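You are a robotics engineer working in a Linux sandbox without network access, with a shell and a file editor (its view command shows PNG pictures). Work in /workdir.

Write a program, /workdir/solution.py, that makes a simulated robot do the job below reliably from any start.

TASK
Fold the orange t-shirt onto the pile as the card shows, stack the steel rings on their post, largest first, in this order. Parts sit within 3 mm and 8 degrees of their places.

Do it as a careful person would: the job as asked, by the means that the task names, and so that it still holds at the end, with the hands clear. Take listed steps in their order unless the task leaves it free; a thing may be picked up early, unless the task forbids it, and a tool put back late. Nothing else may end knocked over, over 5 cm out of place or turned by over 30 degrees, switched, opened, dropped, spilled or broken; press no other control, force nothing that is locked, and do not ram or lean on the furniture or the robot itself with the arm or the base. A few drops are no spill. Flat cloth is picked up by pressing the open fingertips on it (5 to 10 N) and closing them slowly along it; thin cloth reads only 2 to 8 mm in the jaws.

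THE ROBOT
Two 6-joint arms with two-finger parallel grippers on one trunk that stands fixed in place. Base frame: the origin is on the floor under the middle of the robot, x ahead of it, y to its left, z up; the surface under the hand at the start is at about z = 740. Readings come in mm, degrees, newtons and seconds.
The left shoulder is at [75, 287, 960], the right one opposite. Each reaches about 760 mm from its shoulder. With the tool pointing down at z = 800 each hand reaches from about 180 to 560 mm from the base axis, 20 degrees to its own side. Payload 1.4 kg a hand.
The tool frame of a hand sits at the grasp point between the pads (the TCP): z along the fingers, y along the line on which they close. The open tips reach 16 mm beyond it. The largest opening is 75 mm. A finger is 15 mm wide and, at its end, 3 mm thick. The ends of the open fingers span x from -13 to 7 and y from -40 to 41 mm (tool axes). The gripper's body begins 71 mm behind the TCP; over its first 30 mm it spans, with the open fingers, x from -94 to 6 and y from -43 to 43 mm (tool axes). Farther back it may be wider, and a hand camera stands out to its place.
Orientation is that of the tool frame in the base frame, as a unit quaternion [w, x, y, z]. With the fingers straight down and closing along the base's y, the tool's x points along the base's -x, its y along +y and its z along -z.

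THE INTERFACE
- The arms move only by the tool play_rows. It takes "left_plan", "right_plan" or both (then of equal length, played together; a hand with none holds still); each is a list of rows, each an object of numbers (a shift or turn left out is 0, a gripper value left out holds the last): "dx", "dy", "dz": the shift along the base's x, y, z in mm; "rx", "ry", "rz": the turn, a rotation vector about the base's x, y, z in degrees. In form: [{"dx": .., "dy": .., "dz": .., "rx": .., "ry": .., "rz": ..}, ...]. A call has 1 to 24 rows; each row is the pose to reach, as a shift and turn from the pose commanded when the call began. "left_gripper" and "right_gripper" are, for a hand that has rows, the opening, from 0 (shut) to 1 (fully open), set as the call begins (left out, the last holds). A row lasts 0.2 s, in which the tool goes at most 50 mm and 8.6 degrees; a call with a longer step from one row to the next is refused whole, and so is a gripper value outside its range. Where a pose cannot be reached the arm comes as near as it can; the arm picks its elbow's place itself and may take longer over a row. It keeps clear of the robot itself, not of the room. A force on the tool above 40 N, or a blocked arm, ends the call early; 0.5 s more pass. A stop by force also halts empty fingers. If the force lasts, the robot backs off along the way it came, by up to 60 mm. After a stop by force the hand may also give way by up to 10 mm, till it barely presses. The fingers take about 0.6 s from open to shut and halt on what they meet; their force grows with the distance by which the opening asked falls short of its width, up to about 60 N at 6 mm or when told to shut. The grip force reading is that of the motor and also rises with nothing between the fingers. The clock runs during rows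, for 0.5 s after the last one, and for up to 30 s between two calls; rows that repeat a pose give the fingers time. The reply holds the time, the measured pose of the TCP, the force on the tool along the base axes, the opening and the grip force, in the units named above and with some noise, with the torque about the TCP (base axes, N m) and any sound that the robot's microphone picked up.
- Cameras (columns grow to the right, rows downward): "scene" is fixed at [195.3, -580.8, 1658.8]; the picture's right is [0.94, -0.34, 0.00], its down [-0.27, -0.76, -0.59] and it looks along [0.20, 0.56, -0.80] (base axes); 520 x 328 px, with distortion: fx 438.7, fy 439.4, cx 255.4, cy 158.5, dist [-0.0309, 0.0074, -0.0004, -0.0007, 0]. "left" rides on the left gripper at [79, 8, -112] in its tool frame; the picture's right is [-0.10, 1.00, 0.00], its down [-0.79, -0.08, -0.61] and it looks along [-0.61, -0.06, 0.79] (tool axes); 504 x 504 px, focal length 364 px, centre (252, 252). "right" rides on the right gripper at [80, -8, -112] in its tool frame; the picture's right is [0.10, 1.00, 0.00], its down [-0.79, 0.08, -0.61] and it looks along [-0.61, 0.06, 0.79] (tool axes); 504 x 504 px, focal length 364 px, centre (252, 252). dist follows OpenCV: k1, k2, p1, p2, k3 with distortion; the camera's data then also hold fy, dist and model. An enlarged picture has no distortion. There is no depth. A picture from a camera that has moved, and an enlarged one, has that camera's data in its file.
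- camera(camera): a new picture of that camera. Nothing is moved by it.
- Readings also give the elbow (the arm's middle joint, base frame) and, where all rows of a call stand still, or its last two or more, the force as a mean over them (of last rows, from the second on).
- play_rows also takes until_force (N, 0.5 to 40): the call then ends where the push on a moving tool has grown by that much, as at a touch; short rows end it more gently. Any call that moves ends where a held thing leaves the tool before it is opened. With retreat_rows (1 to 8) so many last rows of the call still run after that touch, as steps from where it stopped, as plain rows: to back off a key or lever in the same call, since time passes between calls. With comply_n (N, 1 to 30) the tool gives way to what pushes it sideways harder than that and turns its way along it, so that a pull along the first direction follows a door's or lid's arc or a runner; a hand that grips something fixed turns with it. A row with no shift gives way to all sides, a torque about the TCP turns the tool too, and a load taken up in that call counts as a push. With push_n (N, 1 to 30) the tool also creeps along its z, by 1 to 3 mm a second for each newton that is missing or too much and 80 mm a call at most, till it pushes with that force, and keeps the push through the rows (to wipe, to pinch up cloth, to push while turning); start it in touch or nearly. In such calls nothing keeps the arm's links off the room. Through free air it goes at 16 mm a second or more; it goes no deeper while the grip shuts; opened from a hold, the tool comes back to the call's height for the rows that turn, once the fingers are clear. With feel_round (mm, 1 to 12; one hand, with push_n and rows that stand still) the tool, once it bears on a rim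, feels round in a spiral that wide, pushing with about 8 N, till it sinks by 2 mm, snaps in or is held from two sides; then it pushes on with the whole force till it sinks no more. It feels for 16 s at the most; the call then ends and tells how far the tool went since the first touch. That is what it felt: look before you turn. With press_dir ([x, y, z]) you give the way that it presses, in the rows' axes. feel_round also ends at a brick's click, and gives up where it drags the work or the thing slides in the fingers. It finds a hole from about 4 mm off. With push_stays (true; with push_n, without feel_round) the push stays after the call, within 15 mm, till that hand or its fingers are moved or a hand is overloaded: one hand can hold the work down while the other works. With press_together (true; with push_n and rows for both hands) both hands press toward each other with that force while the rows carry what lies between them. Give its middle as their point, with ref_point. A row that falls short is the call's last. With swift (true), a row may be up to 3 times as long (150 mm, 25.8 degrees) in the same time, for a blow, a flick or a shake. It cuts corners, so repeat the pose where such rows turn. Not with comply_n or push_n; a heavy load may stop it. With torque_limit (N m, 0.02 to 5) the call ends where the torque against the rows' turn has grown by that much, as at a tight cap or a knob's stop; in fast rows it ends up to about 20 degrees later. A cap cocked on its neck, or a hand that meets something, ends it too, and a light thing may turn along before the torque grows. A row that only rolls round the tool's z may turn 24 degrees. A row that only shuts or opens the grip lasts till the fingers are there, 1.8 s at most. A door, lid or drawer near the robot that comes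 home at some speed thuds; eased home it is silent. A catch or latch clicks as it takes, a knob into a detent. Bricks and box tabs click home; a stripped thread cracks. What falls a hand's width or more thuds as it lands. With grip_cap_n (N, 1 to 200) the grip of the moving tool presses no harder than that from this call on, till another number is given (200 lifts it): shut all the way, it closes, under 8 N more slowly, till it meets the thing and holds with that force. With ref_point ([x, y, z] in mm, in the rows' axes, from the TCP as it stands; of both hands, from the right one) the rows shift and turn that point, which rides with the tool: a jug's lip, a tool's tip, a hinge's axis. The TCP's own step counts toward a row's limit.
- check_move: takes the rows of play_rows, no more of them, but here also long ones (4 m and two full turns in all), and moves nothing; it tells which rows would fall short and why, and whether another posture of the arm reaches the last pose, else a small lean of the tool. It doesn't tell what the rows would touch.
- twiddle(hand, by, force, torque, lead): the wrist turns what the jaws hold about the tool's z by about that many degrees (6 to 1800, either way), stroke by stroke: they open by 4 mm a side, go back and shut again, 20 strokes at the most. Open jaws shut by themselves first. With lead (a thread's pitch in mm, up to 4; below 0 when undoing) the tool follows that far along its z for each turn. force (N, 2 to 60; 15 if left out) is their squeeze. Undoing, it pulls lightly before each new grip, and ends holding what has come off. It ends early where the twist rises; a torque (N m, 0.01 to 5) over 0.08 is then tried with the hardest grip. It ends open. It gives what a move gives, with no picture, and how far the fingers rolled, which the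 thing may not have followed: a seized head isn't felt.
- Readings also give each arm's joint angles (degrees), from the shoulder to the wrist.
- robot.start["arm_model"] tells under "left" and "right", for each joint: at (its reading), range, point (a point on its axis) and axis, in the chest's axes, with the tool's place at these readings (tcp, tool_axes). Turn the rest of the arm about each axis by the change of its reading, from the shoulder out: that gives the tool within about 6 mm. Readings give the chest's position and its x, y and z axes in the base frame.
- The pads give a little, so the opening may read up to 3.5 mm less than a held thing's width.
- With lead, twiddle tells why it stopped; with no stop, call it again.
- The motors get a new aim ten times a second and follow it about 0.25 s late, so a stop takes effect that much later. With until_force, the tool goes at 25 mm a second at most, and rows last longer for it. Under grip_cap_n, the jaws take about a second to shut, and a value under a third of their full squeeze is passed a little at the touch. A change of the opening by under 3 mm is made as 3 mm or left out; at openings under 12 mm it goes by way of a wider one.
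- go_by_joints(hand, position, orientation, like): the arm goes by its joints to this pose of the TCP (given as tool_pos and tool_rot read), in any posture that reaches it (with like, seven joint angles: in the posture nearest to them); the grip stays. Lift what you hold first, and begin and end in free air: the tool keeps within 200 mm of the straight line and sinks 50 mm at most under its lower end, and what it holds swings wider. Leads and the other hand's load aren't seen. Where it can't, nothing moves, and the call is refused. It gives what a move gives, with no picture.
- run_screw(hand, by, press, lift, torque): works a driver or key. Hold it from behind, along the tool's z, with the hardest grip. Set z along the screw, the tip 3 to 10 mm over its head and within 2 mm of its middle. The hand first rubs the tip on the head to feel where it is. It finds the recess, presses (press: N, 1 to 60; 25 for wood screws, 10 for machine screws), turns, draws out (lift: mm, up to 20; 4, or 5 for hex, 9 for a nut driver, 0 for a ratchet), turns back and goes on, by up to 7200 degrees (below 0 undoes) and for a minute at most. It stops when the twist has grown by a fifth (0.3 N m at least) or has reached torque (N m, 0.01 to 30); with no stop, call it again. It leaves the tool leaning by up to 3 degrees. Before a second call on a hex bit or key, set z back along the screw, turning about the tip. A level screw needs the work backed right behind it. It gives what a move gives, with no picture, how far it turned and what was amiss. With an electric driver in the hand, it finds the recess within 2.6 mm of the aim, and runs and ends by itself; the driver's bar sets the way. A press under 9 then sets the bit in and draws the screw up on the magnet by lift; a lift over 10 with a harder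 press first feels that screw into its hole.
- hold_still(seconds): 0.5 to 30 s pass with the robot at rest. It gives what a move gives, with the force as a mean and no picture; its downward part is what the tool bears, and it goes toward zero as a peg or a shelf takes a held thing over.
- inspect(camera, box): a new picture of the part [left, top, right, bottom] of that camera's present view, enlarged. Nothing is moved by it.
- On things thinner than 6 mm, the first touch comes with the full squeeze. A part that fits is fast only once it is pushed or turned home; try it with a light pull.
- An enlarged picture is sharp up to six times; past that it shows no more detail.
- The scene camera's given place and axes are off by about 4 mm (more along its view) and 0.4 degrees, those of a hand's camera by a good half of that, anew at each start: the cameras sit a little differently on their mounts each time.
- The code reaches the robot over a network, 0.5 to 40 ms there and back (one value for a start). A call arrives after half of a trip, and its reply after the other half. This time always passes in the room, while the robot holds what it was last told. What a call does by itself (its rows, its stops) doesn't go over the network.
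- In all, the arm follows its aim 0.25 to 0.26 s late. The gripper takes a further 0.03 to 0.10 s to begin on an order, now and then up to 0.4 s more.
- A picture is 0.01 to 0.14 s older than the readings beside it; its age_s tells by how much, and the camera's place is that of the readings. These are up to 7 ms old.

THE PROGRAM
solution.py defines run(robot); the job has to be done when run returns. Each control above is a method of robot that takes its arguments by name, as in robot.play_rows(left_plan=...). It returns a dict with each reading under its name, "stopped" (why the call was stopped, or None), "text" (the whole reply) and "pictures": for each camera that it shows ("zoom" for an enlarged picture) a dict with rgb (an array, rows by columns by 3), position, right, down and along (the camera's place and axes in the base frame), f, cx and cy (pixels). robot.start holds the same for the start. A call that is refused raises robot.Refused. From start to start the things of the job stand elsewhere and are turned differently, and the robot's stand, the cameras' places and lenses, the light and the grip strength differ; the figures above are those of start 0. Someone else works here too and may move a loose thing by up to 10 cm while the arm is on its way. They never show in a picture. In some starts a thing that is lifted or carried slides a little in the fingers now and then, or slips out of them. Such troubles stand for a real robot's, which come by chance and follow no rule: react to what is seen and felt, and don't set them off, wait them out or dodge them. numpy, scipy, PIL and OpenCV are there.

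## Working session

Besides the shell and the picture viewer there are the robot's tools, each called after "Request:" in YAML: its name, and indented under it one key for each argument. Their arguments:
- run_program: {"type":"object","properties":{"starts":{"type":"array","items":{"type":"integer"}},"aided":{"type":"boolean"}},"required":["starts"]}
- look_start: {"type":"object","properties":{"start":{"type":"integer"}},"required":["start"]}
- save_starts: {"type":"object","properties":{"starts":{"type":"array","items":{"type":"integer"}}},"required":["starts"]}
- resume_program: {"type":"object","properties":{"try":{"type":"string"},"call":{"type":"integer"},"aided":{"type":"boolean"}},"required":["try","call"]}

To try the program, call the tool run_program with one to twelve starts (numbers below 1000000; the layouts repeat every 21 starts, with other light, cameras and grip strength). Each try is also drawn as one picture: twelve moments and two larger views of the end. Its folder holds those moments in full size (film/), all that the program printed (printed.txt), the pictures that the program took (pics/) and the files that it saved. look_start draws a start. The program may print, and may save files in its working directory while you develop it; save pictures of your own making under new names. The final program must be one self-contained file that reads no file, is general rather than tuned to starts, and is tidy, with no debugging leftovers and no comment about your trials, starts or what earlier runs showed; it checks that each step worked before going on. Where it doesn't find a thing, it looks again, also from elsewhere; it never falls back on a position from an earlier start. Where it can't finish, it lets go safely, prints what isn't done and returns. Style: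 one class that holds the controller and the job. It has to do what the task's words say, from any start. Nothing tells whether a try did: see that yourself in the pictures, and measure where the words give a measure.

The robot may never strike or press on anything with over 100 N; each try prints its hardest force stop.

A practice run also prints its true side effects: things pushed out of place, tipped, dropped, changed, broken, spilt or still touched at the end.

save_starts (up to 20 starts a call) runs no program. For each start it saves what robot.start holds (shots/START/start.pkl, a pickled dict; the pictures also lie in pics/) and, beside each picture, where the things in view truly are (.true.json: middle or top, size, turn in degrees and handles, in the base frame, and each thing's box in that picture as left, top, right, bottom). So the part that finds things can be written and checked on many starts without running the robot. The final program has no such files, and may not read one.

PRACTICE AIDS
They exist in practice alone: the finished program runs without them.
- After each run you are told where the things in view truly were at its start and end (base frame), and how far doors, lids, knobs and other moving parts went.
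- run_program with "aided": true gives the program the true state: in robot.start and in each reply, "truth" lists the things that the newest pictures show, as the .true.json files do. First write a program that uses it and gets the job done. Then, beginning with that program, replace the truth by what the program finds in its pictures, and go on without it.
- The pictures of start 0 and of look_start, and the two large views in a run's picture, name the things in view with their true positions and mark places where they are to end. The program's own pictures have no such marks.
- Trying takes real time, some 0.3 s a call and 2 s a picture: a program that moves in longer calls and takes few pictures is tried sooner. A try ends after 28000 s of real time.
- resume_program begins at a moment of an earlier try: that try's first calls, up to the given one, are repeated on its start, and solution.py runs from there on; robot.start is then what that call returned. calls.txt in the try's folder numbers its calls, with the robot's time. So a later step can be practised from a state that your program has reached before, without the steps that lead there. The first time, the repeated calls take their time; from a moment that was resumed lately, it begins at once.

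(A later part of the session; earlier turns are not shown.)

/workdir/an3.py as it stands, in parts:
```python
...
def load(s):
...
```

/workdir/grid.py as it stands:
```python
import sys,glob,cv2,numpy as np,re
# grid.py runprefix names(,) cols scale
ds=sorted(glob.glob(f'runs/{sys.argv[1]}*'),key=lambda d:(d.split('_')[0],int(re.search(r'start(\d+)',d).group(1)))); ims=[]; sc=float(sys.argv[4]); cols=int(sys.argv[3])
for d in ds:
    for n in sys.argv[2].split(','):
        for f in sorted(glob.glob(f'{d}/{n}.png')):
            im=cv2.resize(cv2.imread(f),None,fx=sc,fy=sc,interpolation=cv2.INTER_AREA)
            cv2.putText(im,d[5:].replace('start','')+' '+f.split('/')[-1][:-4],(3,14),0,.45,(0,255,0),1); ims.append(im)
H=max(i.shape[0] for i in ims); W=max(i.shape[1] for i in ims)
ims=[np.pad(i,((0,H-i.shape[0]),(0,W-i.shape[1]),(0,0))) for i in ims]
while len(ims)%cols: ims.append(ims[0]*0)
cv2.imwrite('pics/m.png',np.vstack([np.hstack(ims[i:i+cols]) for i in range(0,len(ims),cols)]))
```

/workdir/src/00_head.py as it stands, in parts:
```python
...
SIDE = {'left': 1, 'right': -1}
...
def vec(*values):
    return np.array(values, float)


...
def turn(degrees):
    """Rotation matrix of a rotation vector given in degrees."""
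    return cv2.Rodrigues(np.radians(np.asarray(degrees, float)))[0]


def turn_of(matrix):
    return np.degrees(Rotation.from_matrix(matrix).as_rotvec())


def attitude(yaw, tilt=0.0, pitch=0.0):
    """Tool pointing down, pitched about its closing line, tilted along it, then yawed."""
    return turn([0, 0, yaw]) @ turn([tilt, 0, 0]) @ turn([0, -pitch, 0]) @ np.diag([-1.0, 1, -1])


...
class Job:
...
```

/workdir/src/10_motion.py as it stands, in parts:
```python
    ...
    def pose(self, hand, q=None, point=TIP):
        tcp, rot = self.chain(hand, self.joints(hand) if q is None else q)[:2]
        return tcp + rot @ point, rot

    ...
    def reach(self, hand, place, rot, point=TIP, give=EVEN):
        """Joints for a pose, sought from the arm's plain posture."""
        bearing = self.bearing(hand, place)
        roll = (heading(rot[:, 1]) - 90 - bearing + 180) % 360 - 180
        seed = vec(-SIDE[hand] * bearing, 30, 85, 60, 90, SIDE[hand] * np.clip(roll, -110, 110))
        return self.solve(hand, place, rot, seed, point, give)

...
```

View /workdir/pics/m.png

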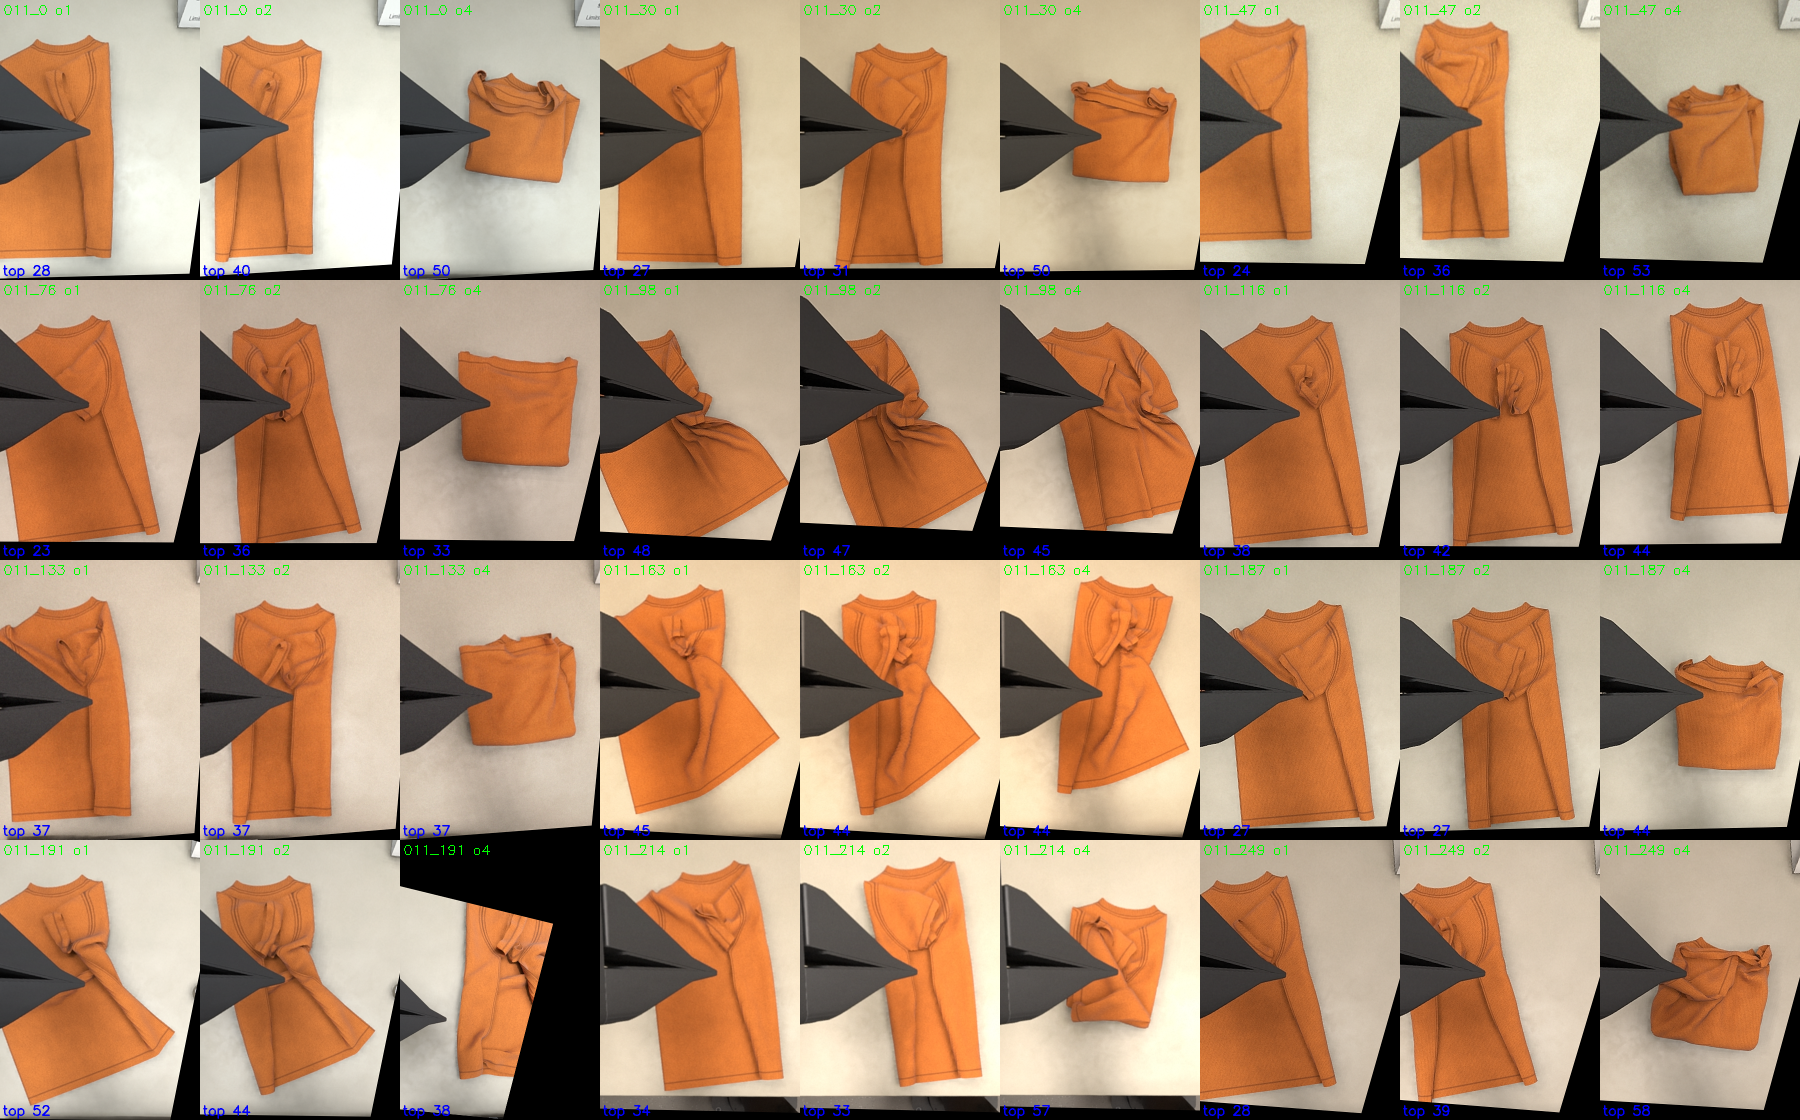

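```bash
cd /workdir; python3 - <<'E'
import cv2,numpy as np
rows=[]
for s in (30,76,133,187,0):
    d=f'runs/011_start{s}/'
    ims=[cv2.imread(d+n+'.png') for n in ('o4','o5','t0','o6','o7')]
    ims=[np.zeros((300,300,3),np.uint8) if i is None else cv2.resize(i,None,fx=300/i.shape[0],fy=300/i.shape[0],interpolation=cv2.INTER_AREA) for i in ims]
    r=np.hstack(ims); rows.append(r)
W=max(r.shape[1] for r in rows)
cv2.imwrite('pics/m.png',np.vstack([np.pad(r,((0,0),(0,W-r.shape[1]),(0,0))) for r in rows]))
E
sed -n 1,200p dev/e5.py | cut -c1-250 | head -130
```

```text
H='left'
class X(Dev):
    def W(s,u,v,z): o,U,V=s.fr; return o+u*U+v*V+A(0,0,z)
    def uv(s,p): o,U,V=s.fr; return A((p-o)@U,(p-o)@V)
    def overview(s,name):
        R=rv([0,-10,0])@attitude(90,0,-20); p=A(s.W(225,0,0)[0]-50,s.W(225,0,0)[1]+25,1045)
        s.travel(H,p,R,0,hold=1,point=A(0,0,0)); s.settle(H,2,2); pic=s.cam(H)
        if s.ov is None: s.ov=calib(pic,s.tcp(H),s.fr)
        im=rect(fixed(pic,s.tcp(H),s.ov),s.fr,z=748); raw=im.copy()
        for v in (-90,90): im[::4,200-v]=(0,0,255)
        for u in (0,225,450): im[480-u,::4]=(0,0,255)
        save(name+'.png',im)
        t=s.truth('orange t-shirt')
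        print(name,[(*s.uv(c).astype(int).tolist(),int(c[2]-740)) for c in np.array(t['own_corners']+[t['neck']])],'top',t['top_z']-740,{k:v for k,v in t.items() if k not in('name','centre','corners','top_z','own_corners','neck')})
        f=cv2.GaussianBlur(raw.astype(np.float32),(0,0),1); m=((f[...,0]-f[...,2])/(f[...,0]+10)>.42)&(f[...,0]>60)
        m=cv2.morphologyEx(m.astype(np.uint8),cv2.MORPH_OPEN,np.ones((7,7)))
        y,x=np.nonzero(m); return np.c_[480-y,200-x].astype(float)
    def peek(s,name,c='right'):
        pic=s.cam(c); save(name+'.png',pic['rgb'])
    def pinch(s,tip,R,w,keep=A(0,0,0),depth=9,point=TIP):
        s.travel(H,tip+70*UP,R,w,point=point,give=LEVEL)
        s.move(H,[(tip+12*UP,R)],pace=20,hold=1,point=point,give=LEVEL); s.log('hover')
        s.move(H,[(tip-depth*UP,R)],pace=7,hold=1,point=point,give=LEVEL); s.log('press')
        s.follow(H,[(tip-depth*UP+keep*w/2*k/3,R) for k in (1,2,3,3)],0,point=point,give=LEVEL); s.log('shut')
    def flap(s,sg,u,g,az0=0,az1=None,w=40,hk=.5,du=0,e=91,over=0,t1=35,mode='v',end=None,tag=''):
        U,V=s.fr[1:]; yaw=heading(U); az1=-az0 if az1 is None else az1
        def att(f):
            az=az0+(az1-az0)*f
            return rv(U*sg*t1*f)@attitude(yaw+sg*(az+(90 if mode=='u' else 0)))
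        n=sg*V*np.cos(np.radians(az0))-U*np.sin(np.radians(az0))
        if mode=='v': s.pinch(s.W(u,sg*g,741)+n*w/2,att(0),w,-n)
        else: s.pinch(s.W(u,sg*g,741),att(0),w)
        u1,g1=(u+du,2*e-g+3-over) if end is None else end
        r=(g-g1)/2; pa=[]; N=max(10,int(r/8))
        for k in range(1,N+1):
            a=np.pi*k/N; f=(1-np.cos(a))/2
            pa.append((s.W(u+(u1-u)*f,sg*(g+(g1-g)*f),742+13*f+hk*r*np.sin(a)),att(k/N)))
        if over:
            for k in range(1,9):
                a=np.pi*k/8; pa.append((s.W(u1,sg*(g1+over*(1-np.cos(a))/2),755+(over*1.0)*np.sin(a)),att(1)))
        s.follow(H,pa); s.log('laid'); s.peek('p'+tag)
        s.grip(H,25); p=s.pose(H,s.goal[H])[0]
        s.move(H,[(p-sg*V*25+A(0,0,6),None),(p-sg*V*40+A(0,0,60),None)],pace=15)
    def hem(s,P,mode='u',w=40,hk=.45,pull=0):
        U,V=s.fr[1:]; yaw=heading(U)
        lo=P[P[:,0]<P[:,0].min()+60]; vc=(np.percentile(lo[:,1],1)+np.percentile(lo[:,1],99))/2
        u0=np.percentile(P[np.abs(P[:,1]-vc)<20,0],.2)
        hi=P[(P[:,0]>330)&(P[:,0]<400)]; vt=(np.percentile(hi[:,1],1)+np.percentile(hi[:,1],99))/2
        neck=s.uv(np.array(s.truth('orange t-shirt')['neck'])); print('hem',u0,vc,vt,neck)
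        if mode=='u':
            g=w+4; R0=attitude(yaw-90); s.pinch(s.W(u0+g-w/2,vc,743),R0,w,U)
        else:
            g=16; R0=attitude(yaw); s.pinch(s.W(u0+g+20,vc,743),R0,w); g+=20
        ua=u0+g; ub=neck[0]+4-g; r=(ub-ua)/2; N=20
        att=lambda f: rv(V*35*f)@R0
        if pull:
            s.move(H,[(s.W(ua+10,vc,800),att(.1)),(s.W(ua+20,vc,740+pull),att(.4))],pace=22); s.peek('ph0')
            neck=s.uv(np.array(s.truth('orange t-shirt')['neck'])); ub=neck[0]+4-g; vt=neck[1]; ua+=20; print('neck',neck)
            pa=[(s.W(ua+(ub-ua)*np.sin(a),vc+(vt-vc)*np.sin(a),762+(pull-22)*np.cos(a)**1.3),att(.4+.6*np.sin(a))) for a in np.linspace(0,1.57,15)[1:]]
        else:
            pa=[(s.W(ua+(ub-ua)*(1-np.cos(a))/2,vc+(vt-vc)*(1-np.cos(a))/2,744+18*(1-np.cos(a))/2+hk*r*np.sin(a)),att(a/np.pi)) for a in np.linspace(0,np.pi,N+1)[1:]]
            s.follow(H,pa[:12]); s.peek('ph0'); pa=pa[12:]
        s.follow(H,pa); s.log('laid'); s.peek('ph1')
        s.grip(H,25); p=s.pose(H,s.goal[H])[0]
        s.move(H,[(p+U*25+A(0,0,6),None),(p+U*30+A(0,0,60),None)],pace=15)
    def box(s,P):
        (cu,cv),(a,b),th=cv2.minAreaRect(P.astype(np.float32)); th=(th+45)%90-45
        c,n=np.cos(np.radians(th)),np.sin(np.radians(th)); Q=P@np.array([[c,-n],[n,c]])
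        lo,hi=np.percentile(Q,1,0)-2,np.percentile(Q,99,0)+2; m=(lo+hi)/2@np.array([[c,n],[-n,c]])
        print('box',m,hi-lo,round(th,1)); return s.W(*m,0),heading(s.fr[1])+th,hi-lo
    def slide(s,P,d):
        c,yaw,size=s.box(P); R=attitude(yaw)
        s.travel(H,c+A(0,0,830),R,75); s.move(H,[(c+A(0,0,745),R)],pace=15,hold=1); s.log('onpacket')
        s.move(H,[(c+A(0,0,745)+d,R)],pace=15); s.log('slid'); s.move(H,[(c+A(0,0,830)+d,R)],pace=25)
    def flip(s,P,tilt=20,w=50,out=6,depth=7,t1=-50):
        c,yaw,size=s.box(P); V=rv([0,0,yaw])@A(0,1,0)
        edge=c-V*(size[1]/2+out)+A(0,0,741); R=attitude(yaw,tilt); pt=TIP+A(0,-w/2,0)
        s.travel(H,edge+70*UP,R,w,point=pt,give=LEVEL)
        s.move(H,[(edge+15*UP,R)],pace=20,hold=1,point=pt,give=LEVEL); s.log('hover')
        s.move(H,[(edge-depth*UP,R)],pace=7,hold=1,point=pt,give=LEVEL); s.log('press'); s.peek('pf0')
        p,R=s.pose(H,s.goal[H]); y=R[:,1]
        s.follow(H,[(edge-depth*UP+V*w*.6*k/3,R) for k in (0,1,2,3,3)][:0]+[(p+(edge-depth*UP+V*w*.75-p)*k/3,R) for k in (1,2,3,3,3)],0,give=LEVEL); s.log('shut'); s.peek('pf1')
        pitch=np.degrees(np.arcsin((rv([0,0,-yaw])@R)[2,0]*-1)); print('pitch',pitch)
        p=s.pose(H,s.goal[H])[0]
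        s.move(H,[(p+A(0,0,60)+V*10,attitude(yaw,tilt*.6,pitch)),(p+A(0,0,150)+V*50,attitude(yaw,0,pitch)),(p+A(0,0,250)+V*80,attitude(yaw,-20,pitch))],pace=22); s.log('up'); s.peek('pf2')
        s.travel('right',A(300,-540,980),attitude(0,0,0))
        pc,pyaw=s.pile; PV=rv([0,0,pyaw])@A(0,1,0); L=size[1]-w*.75+out
        far=pc-PV*size[1]/2
        s.move(H,[(far+PV*25+A(0,0,L+35),attitude(pyaw,-40,pitch))],pace=30,hold=1); s.log('over'); s.peek('pf3')
        pa=[(far+PV*(25+(L-25)*(1-np.cos(a))**.8)+A(0,0,14+(L-20)*np.cos(a)),attitude(pyaw,-40+(t1+40)*a/1.57,pitch)) for a in np.linspace(0,1.57,13)]
        s.follow(H,pa); s.log('laid'); s.peek('pf4')
        s.grip(H,30); p=s.pose(H,s.goal[H])[0]
        s.move(H,[(p+PV*50+A(0,0,5),None),(p+PV*90+A(0,0,70),None),(A(350,200,1000),attitude(0))],pace=20)
        s.travel('right',pc+A(-20,-10,210),attitude(0,0,-25),hold=2); pic=s.cam('right')
        U=rv([0,0,pyaw])@A(1,0,0); im=rect(pic,(pc*[1,1,0],U,PV),z=790,ur=(-200,200)); save('o4.png',im)
        t=s.truth('orange t-shirt'); print('end',t)
def cuff(f,d=44):
    p=A(249,205)+f*A(94,52)-d*A(-.484,.875); return dict(u=p[0],g=p[1],az0=29)
SIDE=[
 [cuff(.5)],[dict(cuff(.5),du=25)],[dict(cuff(.5),over=50)],[dict(cuff(.3),du=12)],
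 [dict(u=50,g=122,end=(58,58),az1=-30,hk=.9),cuff(.5)],
 [dict(u=262,g=185,w=30,hk=.55)],
 [dict(u=270,g=195,mode='u',w=26,e=100,du=15,hk=.6)],
 [dict(cuff(.3),du=30)],[dict(cuff(.5),du=45)],
 [dict(u=100,g=122,end=(100,62),hk=.9),dict(cuff(.5),du=10)],
 [dict(cuff(.3),over=50)],[dict(cuff(.7),du=25,hk=.4)],
]
HEM=[dict(),dict(mode='v',w=60),dict(pull=230),dict(hk=.7)]
FLIP=[dict(tilt=20,w=50),dict(tilt=0,w=60,out=-8),dict(tilt=35,w=40,out=4)]
def run(robot):
    quiet(); b=X(robot); b.fr=frame(b.truth('orange t-shirt')); b.ov=None; k=startno()//21%12
    print(SIDE[k],HEM[k%4],FLIP[k%3])
    b.travel('right',A(330,-150,880),attitude(70,0,20),0)
    b.cam('right'); b.cam('scene')
    t=[t for t in robot.start['truth'] if t['name'].startswith('folded')]; t=max(t,key=lambda t:t['centre'][2]); b.pile=(A(*t['centre'][:2],782),t['yaw']+90); print(t)
    b.overview('o0')
    for sg in (-1,1):
        for i,m in enumerate(SIDE[k]): b.flap(sg,**m,tag=f'{"rl"[sg>0]}{i}')
    P=b.overview('o1'); b.check('sides')
    b.hem(P,**HEM[k%4]); P=b.overview('o2'); b.check('hem')
    if k%4!=2: b.slide(P,A(-110,0,0)); P=b.overview('o3')
    b.flip(P,**FLIP[k%3])[ WARN:0@0.124] global loadsave.cpp:275 findDecoder imread_('runs/011_start187/t0.png'): can't open/read file: check file path/integrity
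[ WARN:0@0.124] global loadsave.cpp:275 findDecoder imread_('runs/011_start187/o6.png'): can't open/read file: check file path/integrity
[ WARN:0@0.124] global loadsave.cpp:275 findDecoder imread_('runs/011_start187/o7.png'): can't open/read file: check file path/integrity
```

View /workdir/pics/m.png

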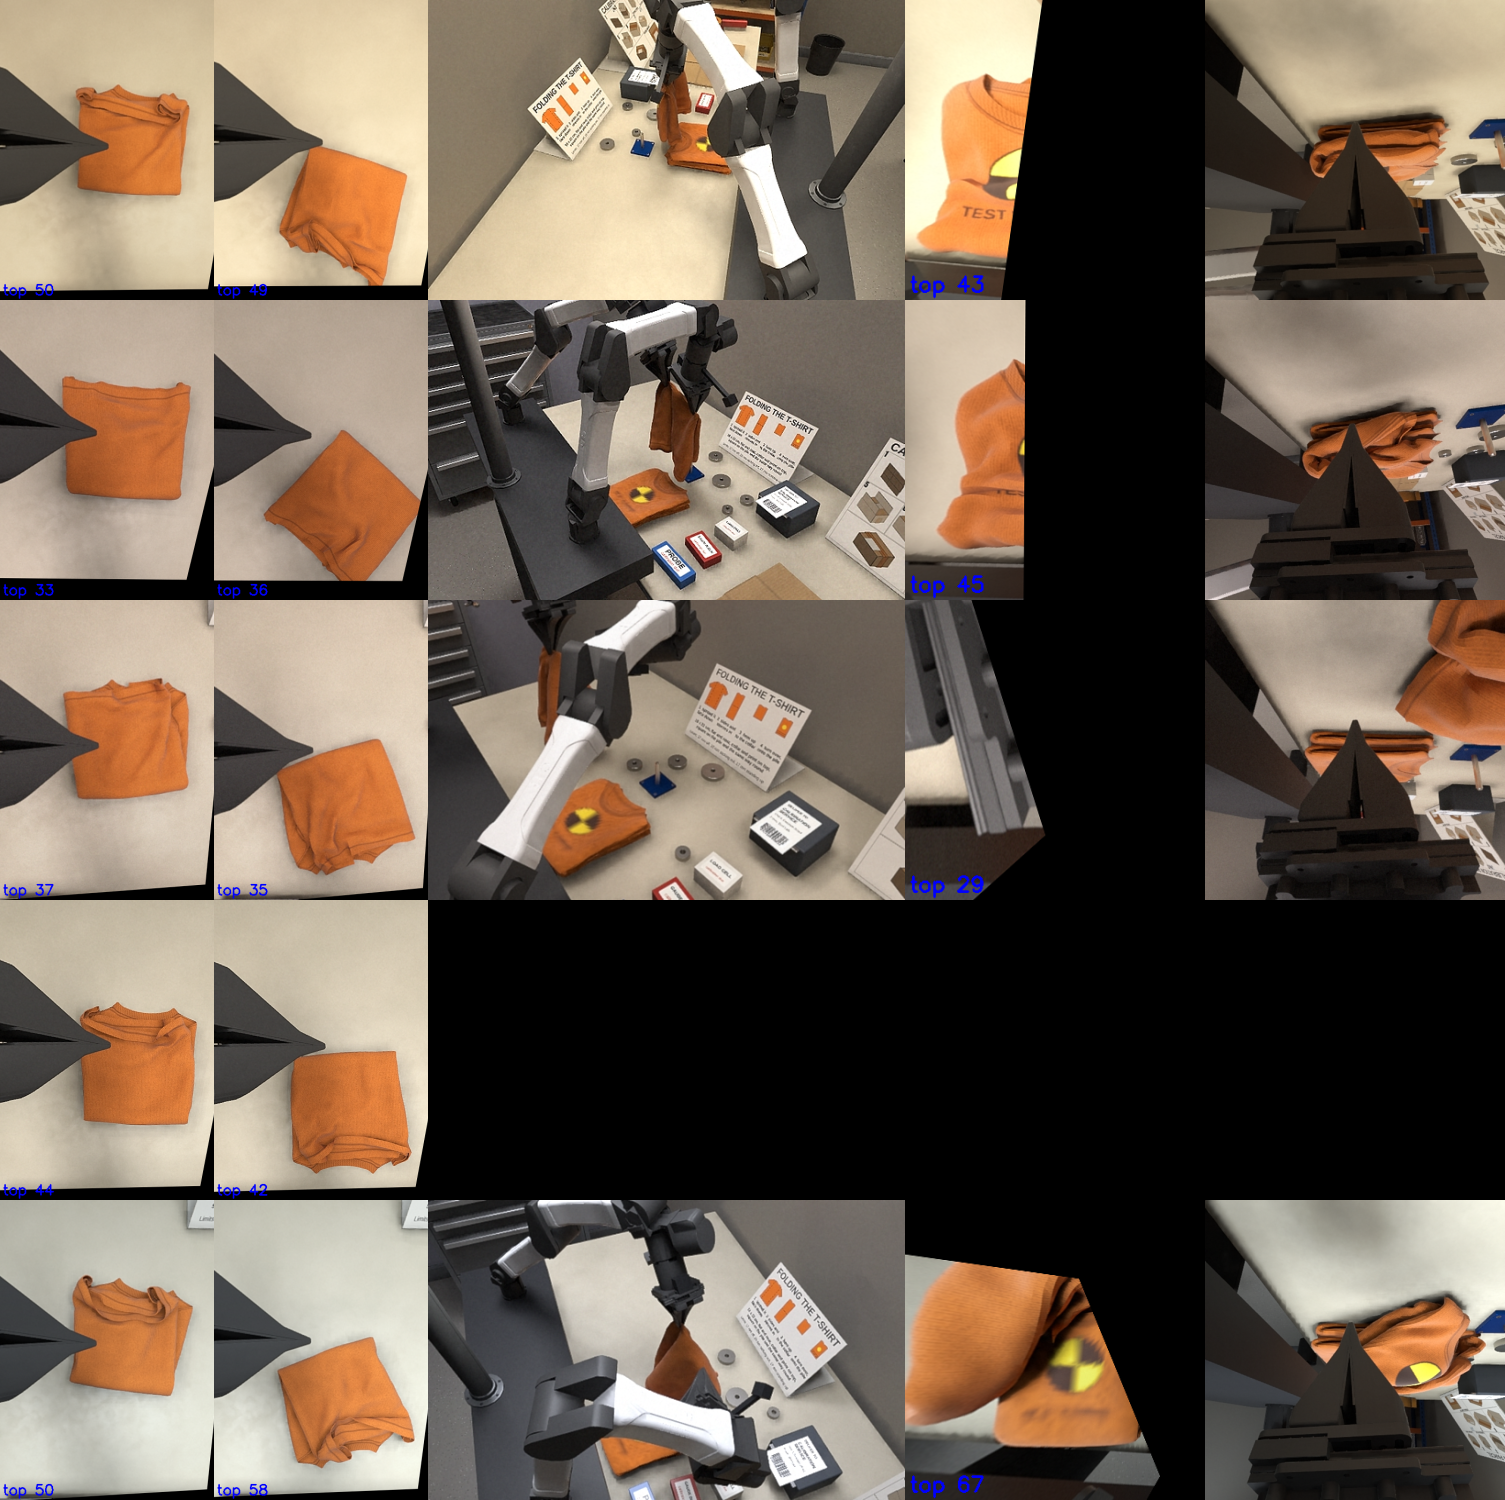

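```bash
cd /workdir; python3 - <<'E'
import cv2,numpy as np,glob,json
ims=[cv2.imread(f) for f in ('start0/pics/000_left.png','start0/pics/000_right.png')]
fs=sorted(glob.glob('runs/011_start30/pics/*left.png')); print(fs[:6])
ims+=[cv2.imread(fs[1])]
cv2.imwrite('pics/m.png',np.hstack(ims))
for n in range(20):
    th={}
    for f in glob.glob(f'shots/{n}/**/*.true.json',recursive=True):
        for t in json.load(open(f))['things']: th[(t['name'],t['centre'][2])]=t
    T=list(th.values())
    sh=[t for t in T if t['name']=='orange t-shirt'][0]; C=np.array(sh['own_corners']); o=(C[0]+C[1])/2; nk=np.array(sh['neck'])
    p=max([t for t in T if t['name'].startswith('folded')],key=lambda t:t['centre'][2],default=None)
    oth=[(t['name'][:9],int(t['centre'][0]),int(t['centre'][1])) for t in T if 'shirt' not in t['name'] and t['centre'][1]>-110]
    print(n,o[:2],round(np.degrees(np.arctan2(*(nk-o)[1::-1])),1),p and (p['centre'][:2],p['yaw']+90),oth)
E
```

```text
['runs/011_start30/pics/000_left.png', 'runs/011_start30/pics/011_left.png', 'runs/011_start30/pics/016_left.png', 'runs/011_start30/pics/028_left.png', 'runs/011_start30/pics/033_left.png', 'runs/011_start30/pics/046_left.png']
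0 [183.5 293.5] 0.6 ([288.0, -175.0], 3.0) [('medium ba', 569, -41)]
1 [180.5 276. ] 5.3 ([292.0, -92.0], -1.0) [('medium ba', 606, -109), ('tiny ball', 479, 4)]
2 [186.  268.5] 7.1 None [('medium ba', 565, -47), ('small bal', 403, 33)]
3 [191. 280.] 3.8 ([300.0, -141.0], 0.0) [('medium ba', 558, -43)]
4 [215.5 162. ] 4.4 ([341.0, -236.0], 3.0) []
5 [226.5 308.5] 1.9 ([285.0, -98.0], 2.0) [('medium ba', 602, -74)]
6 [217.  316.5] 2.7 ([292.0, -121.0], 2.0) [('medium ba', 566, -89)]
7 [190. 254.] 4.1 ([287.0, -106.0], 2.0) [('medium ba', 569, -46), ('small bal', 477, 11)]
8 [179.5 278.5] 5.0 ([297.0, -151.0], 0.0) [('medium ba', 623, 83)]
9 [180.5 244.5] -0.1 ([289.0, -177.0], 5.0) []
10 [189.  264.5] 3.8 None [('small bal', 607, -20), ('tiny ball', 414, 36)]
11 [193. 212.] 3.8 ([293.0, -240.0], 2.0) []
12 [187. 294.] 4.2 ([284.0, -126.0], 0.0) [('medium ba', 600, -14)]
13 [191.5 240. ] 5.5 ([295.0, -171.0], 1.0) [('medium ba', 605, -102)]
14 [178.  206.5] 3.6 ([290.0, -202.0], 1.0) [('large bal', 552, -105)]
15 [180.5 251. ] 1.5 ([290.0, -198.0], 3.0) []
16 [203.5 244. ] 3.6 ([297.0, -204.0], 1.0) [('medium ba', 595, -79)]
17 [191.  229.5] 3.8 ([295.0, -155.0], -4.0) [('small bal', 510, -52)]
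18 [197.5 309.5] 2.4 ([295.0, -117.0], -6.0) [('medium ba', 581, -50), ('tiny ball', 490, 4)]
19 [184.  198.5] 2.4 ([305.0, -255.0], 6.0) [('medium ba', 658, -5)]
```

View /workdir/pics/m.png

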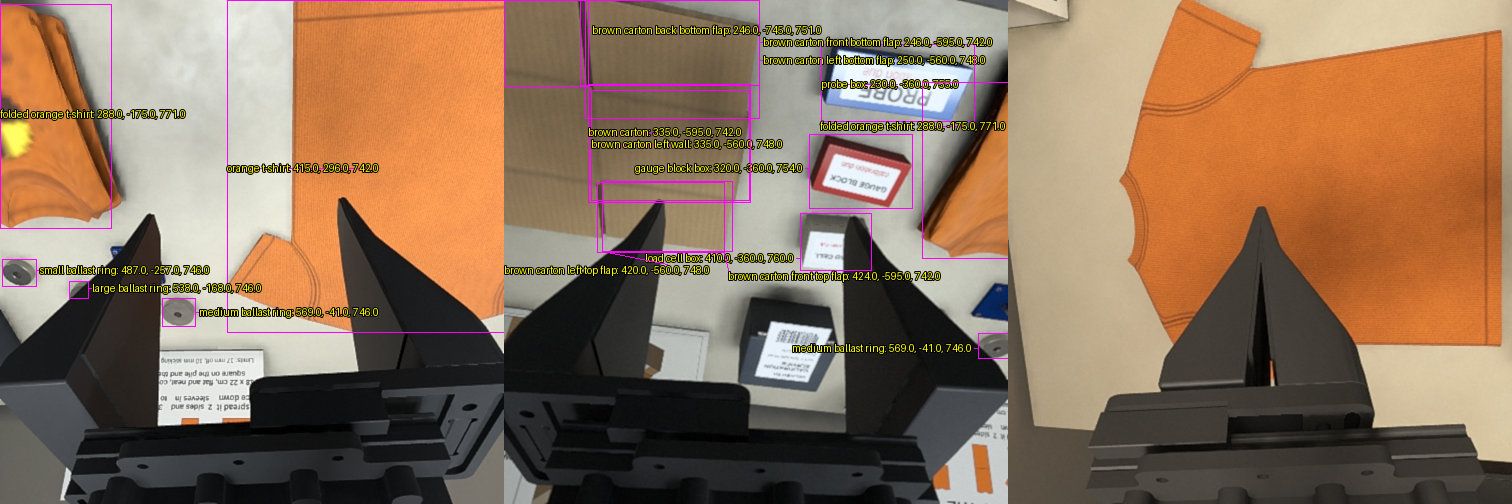

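```bash
cd /workdir; grep -h '^calib' runs/01[01]*/log.txt; grep -h '^edge' runs/011*/log.txt | tr '\n' ' '
cat src/00_head.py src/10_motion.py src/20_sight.py dev/base.py > /tmp/k.py
cat > ik4.py <<'E'
import pickle,sys
exec(open('/tmp/k.py').read())
class R: start=pickle.load(open('shots/0/start.pkl','rb'))
j=Job(R)
def two(h,yaw,t,p): return turn([0,0,yaw])@turn([0,t,0])@attitude(-90*SIDE[h],0,p)
def bend(h,P,Rm):
    q=j.reach(h,vec(*P),Rm); at,now=j.pose(h,q); e=max(np.linalg.norm(at-P),np.linalg.norm(turn_of(now@Rm.T)))
    return int(q[2]) if e<1 else -int(e)
print(two('left',0,30,22)[:,2])
for h,P in [('right',(235,75,743)),('right',(235,170,743)),('right',(245,75,1040)),('right',(245,170,1040)),('right',(450,75,765)),('right',(450,170,765)),('left',(235,205,743)),('left',(235,300,743)),('left',(245,205,1040)),('left',(245,300,1040)),('left',(450,205,765)),
  ('left',(185,-30,1000)),('left',(190,-190,1000)),('right',(185,-160,1000)),('right',(190,-320,1000)),('left',(390,-30,800)),('left',(405,-190,800)),('left',(440,-170,800)),('right',(390,-160,800)),('right',(405,-320,800))]:
    print(h,P)
    for t in (0,20,35,50): print('   t',t,[bend(h,P,two(h,0,t,p)) for p in (15,22,30,40,50,60)])
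E
python3 ik4.py
```

```text
calib [ 0.6  2.9  7.2 -0.6 -2.8 -2. ] 0.41
calib [ 1.1  2.7  5.6 -0.2 -1.8 -2.2] 0.38
calib [ 8.   3.2  2.5 -2.3  2.9  4.3] 0.38
calib [ 6.6 -5.8  1.7 -2.5  1.6  0.2] 0.4
calib [ 0.7  3.8  3.8  2.  -0.8 -0.9] 0.36
calib [10.9  6.8  3.3 -3.1  2.3  3.8] 0.4
calib [ 5.2  7.5  0.7 -0.9  1.5  2.7] 0.38
calib [  0.1 -11.7  17.5   4.2  -4.2  -4.2] 0.52
calib [ 3.3  3.3  4.9 -0.2  1.2  1.5] 0.36
calib [ 5.8 -3.9  5.1 -3.   0.7 -0.1] 0.26
calib [-0.9 -3.5  1.3 -0.1  0.  -2.4] 0.37
calib [ 4.3 -0.7  9.9 -2.3  0.4  0.3] 0.31
calib [ 5.7 -3.1  8.6 -2.1  2.4  3.1] 0.48
calib [-1.1 -1.7 -3.9  2.5 -0.8 -1.8] 0.36
calib [ 9.4  1.   7.2 -1.   3.8  4.2] 0.47
calib [-1.2 -8.   4.7 -0.2  1.3 -4. ] 0.44
calib [ 1.3 -1.7  1.1  2.1  0.2 -0.1] 0.36
calib [ 3.1 -8.9 -3.5  2.1  2.8 -2.3] 0.47
calib [ 0.8 -4.   3.2  0.3  0.1 -2. ] 0.37
calib [ 1.2 -7.3  0.5  0.2 -1.  -4.1] 0.39
calib [ 7.9 -3.7  3.9 -1.5  0.4  0.6] 0.37
calib [-1.3 -2.4  6.   0.1 -3.1 -1.6] 0.39
calib [-1.2 -4.7  3.9  1.4 -2.  -1.1] 0.46
calib [-2.8 -3.1 -1.8  3.8 -6.4 -4.5] 0.45
edge 124 6.5 edge 152 5.8 edge 122 2.7 edge 100 -0.1 edge 127 2.9 edge 126 3.8 edge 118 -3.8 edge 123 3.7 edge 105 -0.2 edge 107 -3.8 edge 148 8.0 edge 261 12.9 edge 127 13.2 edge 135 -7.0 edge 124 6.4 edge 78 7.3 edge 117 5.9 edge 112 7.8 edge 139 2.6 edge 134 -2.7 edge 134 -1.0 edge 113 -1.3 edge 75 -7.3 edge 107 -2.9 [-0.5 -0.4 -0.8]
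right (235, 75, 743)
   t 0 [101, 110, 119, 129, 137, 143]
   t 20 [86, 95, 105, 117, 127, 135]
   t 35 [69, 81, 93, 106, 118, 128]
   t 50 [44, 61, 76, 93, 108, 121]
right (235, 170, 743)
   t 0 [68, 81, 93, 106, 116, 123]
   t 20 [46, 64, 79, 95, 107, 116]
   t 35 [-4, 43, 65, 84, 99, 110]
   t 50 [-11, -5, 43, 72, 91, 104]
right (245, 75, 1040)
   t 0 [-3, 56, 71, 86, 100, 113]
   t 20 [-11, -5, 54, 74, 91, 106]
   t 35 [-18, -11, -4, 65, 85, 102]
   t 50 [-23, -17, -9, 57, 80, 101]
right (245, 170, 1040)
   t 0 [-15, -8, -1, 60, 80, 96]
   t 20 [-21, -15, -7, 44, 71, 90]
   t 35 [-49, -44, -10, -1, 65, 87]
   t 50 [-45, -40, -36, -3, 63, 87]
right (450, 75, 765)
   t 0 [36, 53, 66, 79, 89, 96]
   t 20 [-14, -9, -4, 42, 63, 77]
   t 35 [-25, -20, -15, -8, -1, 59]
   t 50 [-36, -30, -24, -16, -9, -1]
right (450, 170, 765)
   t 0 [-14, -9, -3, 49, 66, 77]
   t 20 [-27, -22, -16, -8, -1, 57]
   t 35 [-36, -31, -24, -16, -8, 35]
   t 50 [-45, -39, -32, -23, -14, -5]
left (235, 205, 743)
   t 0 [154, 157, 159, 159, 156, 151]
   t 20 [134, 137, 138, 139, 138, 136]
   t 35 [119, 121, 123, 124, 125, 125]
   t 50 [103, 105, 107, 110, 112, 113]
left (235, 300, 743)
   t 0 [157, 155, 153, -5, -13, -21]
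   t 20 [136, 136, 134, 131, -5, -12]
   t 35 [121, 120, 119, 118, 115, -4]
   t 50 [105, 105, 105, 104, 103, 102]
left (245, 205, 1040)
   t 0 [-4, -3, -2, -4, -7, -11]
   t 20 [-23, -21, -20, -19, -19, -20]
   t 35 [-36, -34, -32, -30, -28, -27]
   t 50 [-50, -47, -44, -41, -37, -34]
left (245, 300, 1040)
   t 0 [-14, -16, -20, -25, -36, -41]
   t 20 [-33, -34, -35, -38, -41, -44]
   t 35 [-48, -48, -48, -49, -50, -51]
   t 50 [-62, -61, -61, -60, -59, -58]
left (450, 205, 765)
   t 0 [98, 100, 101, 101, 100, 97]
   t 20 [64, 67, 69, 71, 72, 72]
   t 35 [-8, -7, -6, -5, -4, -3]
   t 50 [-23, -21, -19, -17, -14, -11]
left (185, -30, 1000)
   t 0 [81, 90, 100, 111, 123, 134]
   t 20 [71, 80, 91, 104, 116, 129]
   t 35 [-5, 73, 85, 99, 113, 127]
   t 50 [-12, -6, 78, 94, 110, 126]
left (190, -190, 1000)
   t 0 [-9, -3, 51, 74, 91, 106]
   t 20 [-14, -7, 35, 66, 86, 102]
   t 35 [-17, -10, -2, 61, 83, 100]
   t 50 [-36, -33, -4, 57, 83, 101]
right (185, -160, 1000)
   t 0 [113, 116, 120, 125, 129, 132]
   t 20 [-6, -3, -1, 116, -1, -3]
   t 35 [-19, -16, -13, -11, -9, -9]
   t 50 [-31, -28, -25, -21, -18, -16]
right (190, -320, 1000)
   t 0 [-17, -21, -26, -41, -46, -54]
   t 20 [-35, -37, -39, -43, -48, -54]
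   t 35 [-48, -49, -50, -52, -56, -59]
   t 50 [-62, -62, -62, -63, -64, -65]
left (390, -30, 800)
   t 0 [77, 85, 94, 103, 112, 118]
   t 20 [38, 54, 67, 80, 92, 103]
   t 35 [-19, -14, 35, 57, 74, 89]
   t 50 [-25, -19, -13, -4, 48, 73]
left (405, -190, 800)
   t 0 [-12, -7, 35, 59, 75, 86]
   t 20 [-24, -18, -12, -4, 50, 71]
   t 35 [-32, -26, -20, -11, -3, 57]
   t 50 [-40, -33, -26, -17, -8, 41]
left (440, -170, 800)
   t 0 [-14, -8, -2, 52, 69, 81]
   t 20 [-26, -21, -15, -7, 36, 62]
   t 35 [-35, -30, -23, -15, -6, 42]
   t 50 [-43, -37, -30, -21, -12, -3]
right (390, -160, 800)
   t 0 [110, 113, 116, 118, 119, 119]
   t 20 [83, 87, 90, 94, 97, 99]
   t 35 [-2, -1, 68, 73, 78, 83]
   t 50 [-16, -14, -12, -8, -6, -4]
right (405, -320, 800)
   t 0 [110, 109, 107, 103, -4, -10]
   t 20 [83, 82, 80, 78, 76, -4]
   t 35 [-6, -7, -8, -9, -10, -12]
   t 50 [-21, -21, -21, -21, -20, -20]
```

```bash
cd /workdir; cat dev/e6.py dev/e7.py | cut -c1-260; ls runs/007_start9 runs/008_start9 runs/010_start9 | tr '\n' ' '; python3 grid.py 007 o2,o4 8 0.5
```

```text
class X(Dev):
    def ask(s,poses,show=False):
        a={}
        for h,(tip,R) in poses.items():
            p0,R0=s.chain(h,s.sent[h])[:2]; q=s.reach(h,tip,R); p,R1=s.chain(h,q)[:2]; rows=[]
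            for pp in (p+A(0,0,100),p):
                rows.append(dict(zip(('dx','dy','dz','rx','ry','rz'),map(float,np.r_[pp-p0,turn_of(R1@R0.T)]))))
            a[h+'_plan']=rows
        r=s.robot.check_move(**a)
        if show: print({k:v for k,v in r.items() if k not in('pictures',)})
        return r['text'].replace('\n',' | ')
def run(robot):
    quiet(); b=X(robot)
    b.travel('left',A(300,300,900),attitude(0),0); b.travel('right',A(300,-300,900),attitude(0),0)
    b.ask({'left':(A(200,260,741),attitude(-90))},True)
    for z in (741,795):
      for yaw,tilt,pitch in ((-90,0,0),(-90,-15,0),(-90,-30,0),(-90,0,22),(-90,-20,22),(0,0,0),(0,0,-20)):
        for y in (300,200):
            for x in (170,190,210,230,250):
                print('L',z,yaw,tilt,pitch,x,y,b.ask({'left':(A(x,y,z),attitude(yaw,tilt,pitch))})[:230])
    for c in (A(260,150,741),A(440,150,750),A(200,-150,795)):
        for yaw,pitch in ((90,0),(90,10),(90,20),(90,30),(0,0),(45,0),(45,15)):
            for d in (60,72,85):
                print('B',c,yaw,pitch,d,b.ask({'left':(c+A(0,d,0),attitude(-yaw,0,pitch)),'right':(c-A(0,d,0),attitude(yaw,0,pitch))})[:330])
REL=[dict(w=26,rim=2),dict(w=26,rim=2,zr=45),dict(w=32,rim=2,t1=60),dict(w=32,rim=2,t1=0,ro=14,sweep=70,sz=14),
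     dict(w=32,rim=2,t1=35,ro=14,sweep=70,sz=14,st=0),dict(w=32,rim=2,t1=60,zr=45)]
PATH=[dict(bulge=40,hk=.5),dict(bulge=40,hk=.25),dict(bulge=80,hk=.4),dict(du=-15,hk=.4)]
def run(robot):
    quiet(); b=X(robot); b.fr=frame(b.shirt()); b.ov=None; k=startno()//21%12
    va=dict(REL[k%6],**PATH[k//3]); va['f']=(.5,.35)[k%2]; print(va)
    b.travel({'right':(A(250,-480,1000),attitude(0))},0)
    b.overview('o0'); b.flap(-1,**va); b.overview('o1'); b.reframe(); b.flap(1,**va); b.overview('o2')
runs/007_start9: calls.txt film film.png log.txt o0.png o1.png o2.png pics printed.txt solution.py  runs/008_start9: calls.txt ck_hem.pkl ck_sides.pkl film film.png log.txt o0.png o1.png o2.png o3.png o4.png pf0.png pf1.png pf2.png pf3.png pf4.png ph0.png ph1.png pics pl0.png pr0.png printed.txt solution.py  runs/010_start9: calls.txt film film.png log.txt o0.png o1.png o2.png pics printed.txt solution.py 
```

View /workdir/pics/m.png

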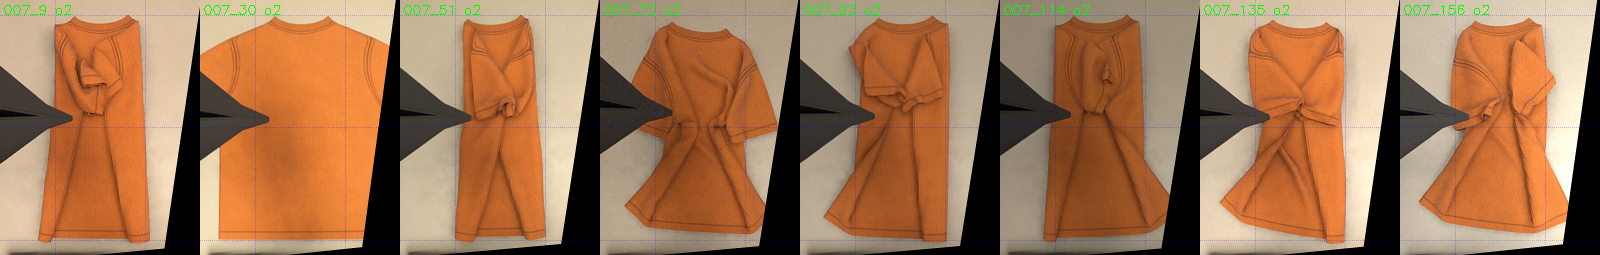

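```bash
cd /workdir; python3 grid.py 008 o1,o2,o4 9 0.5
```

```text
(no output)
```

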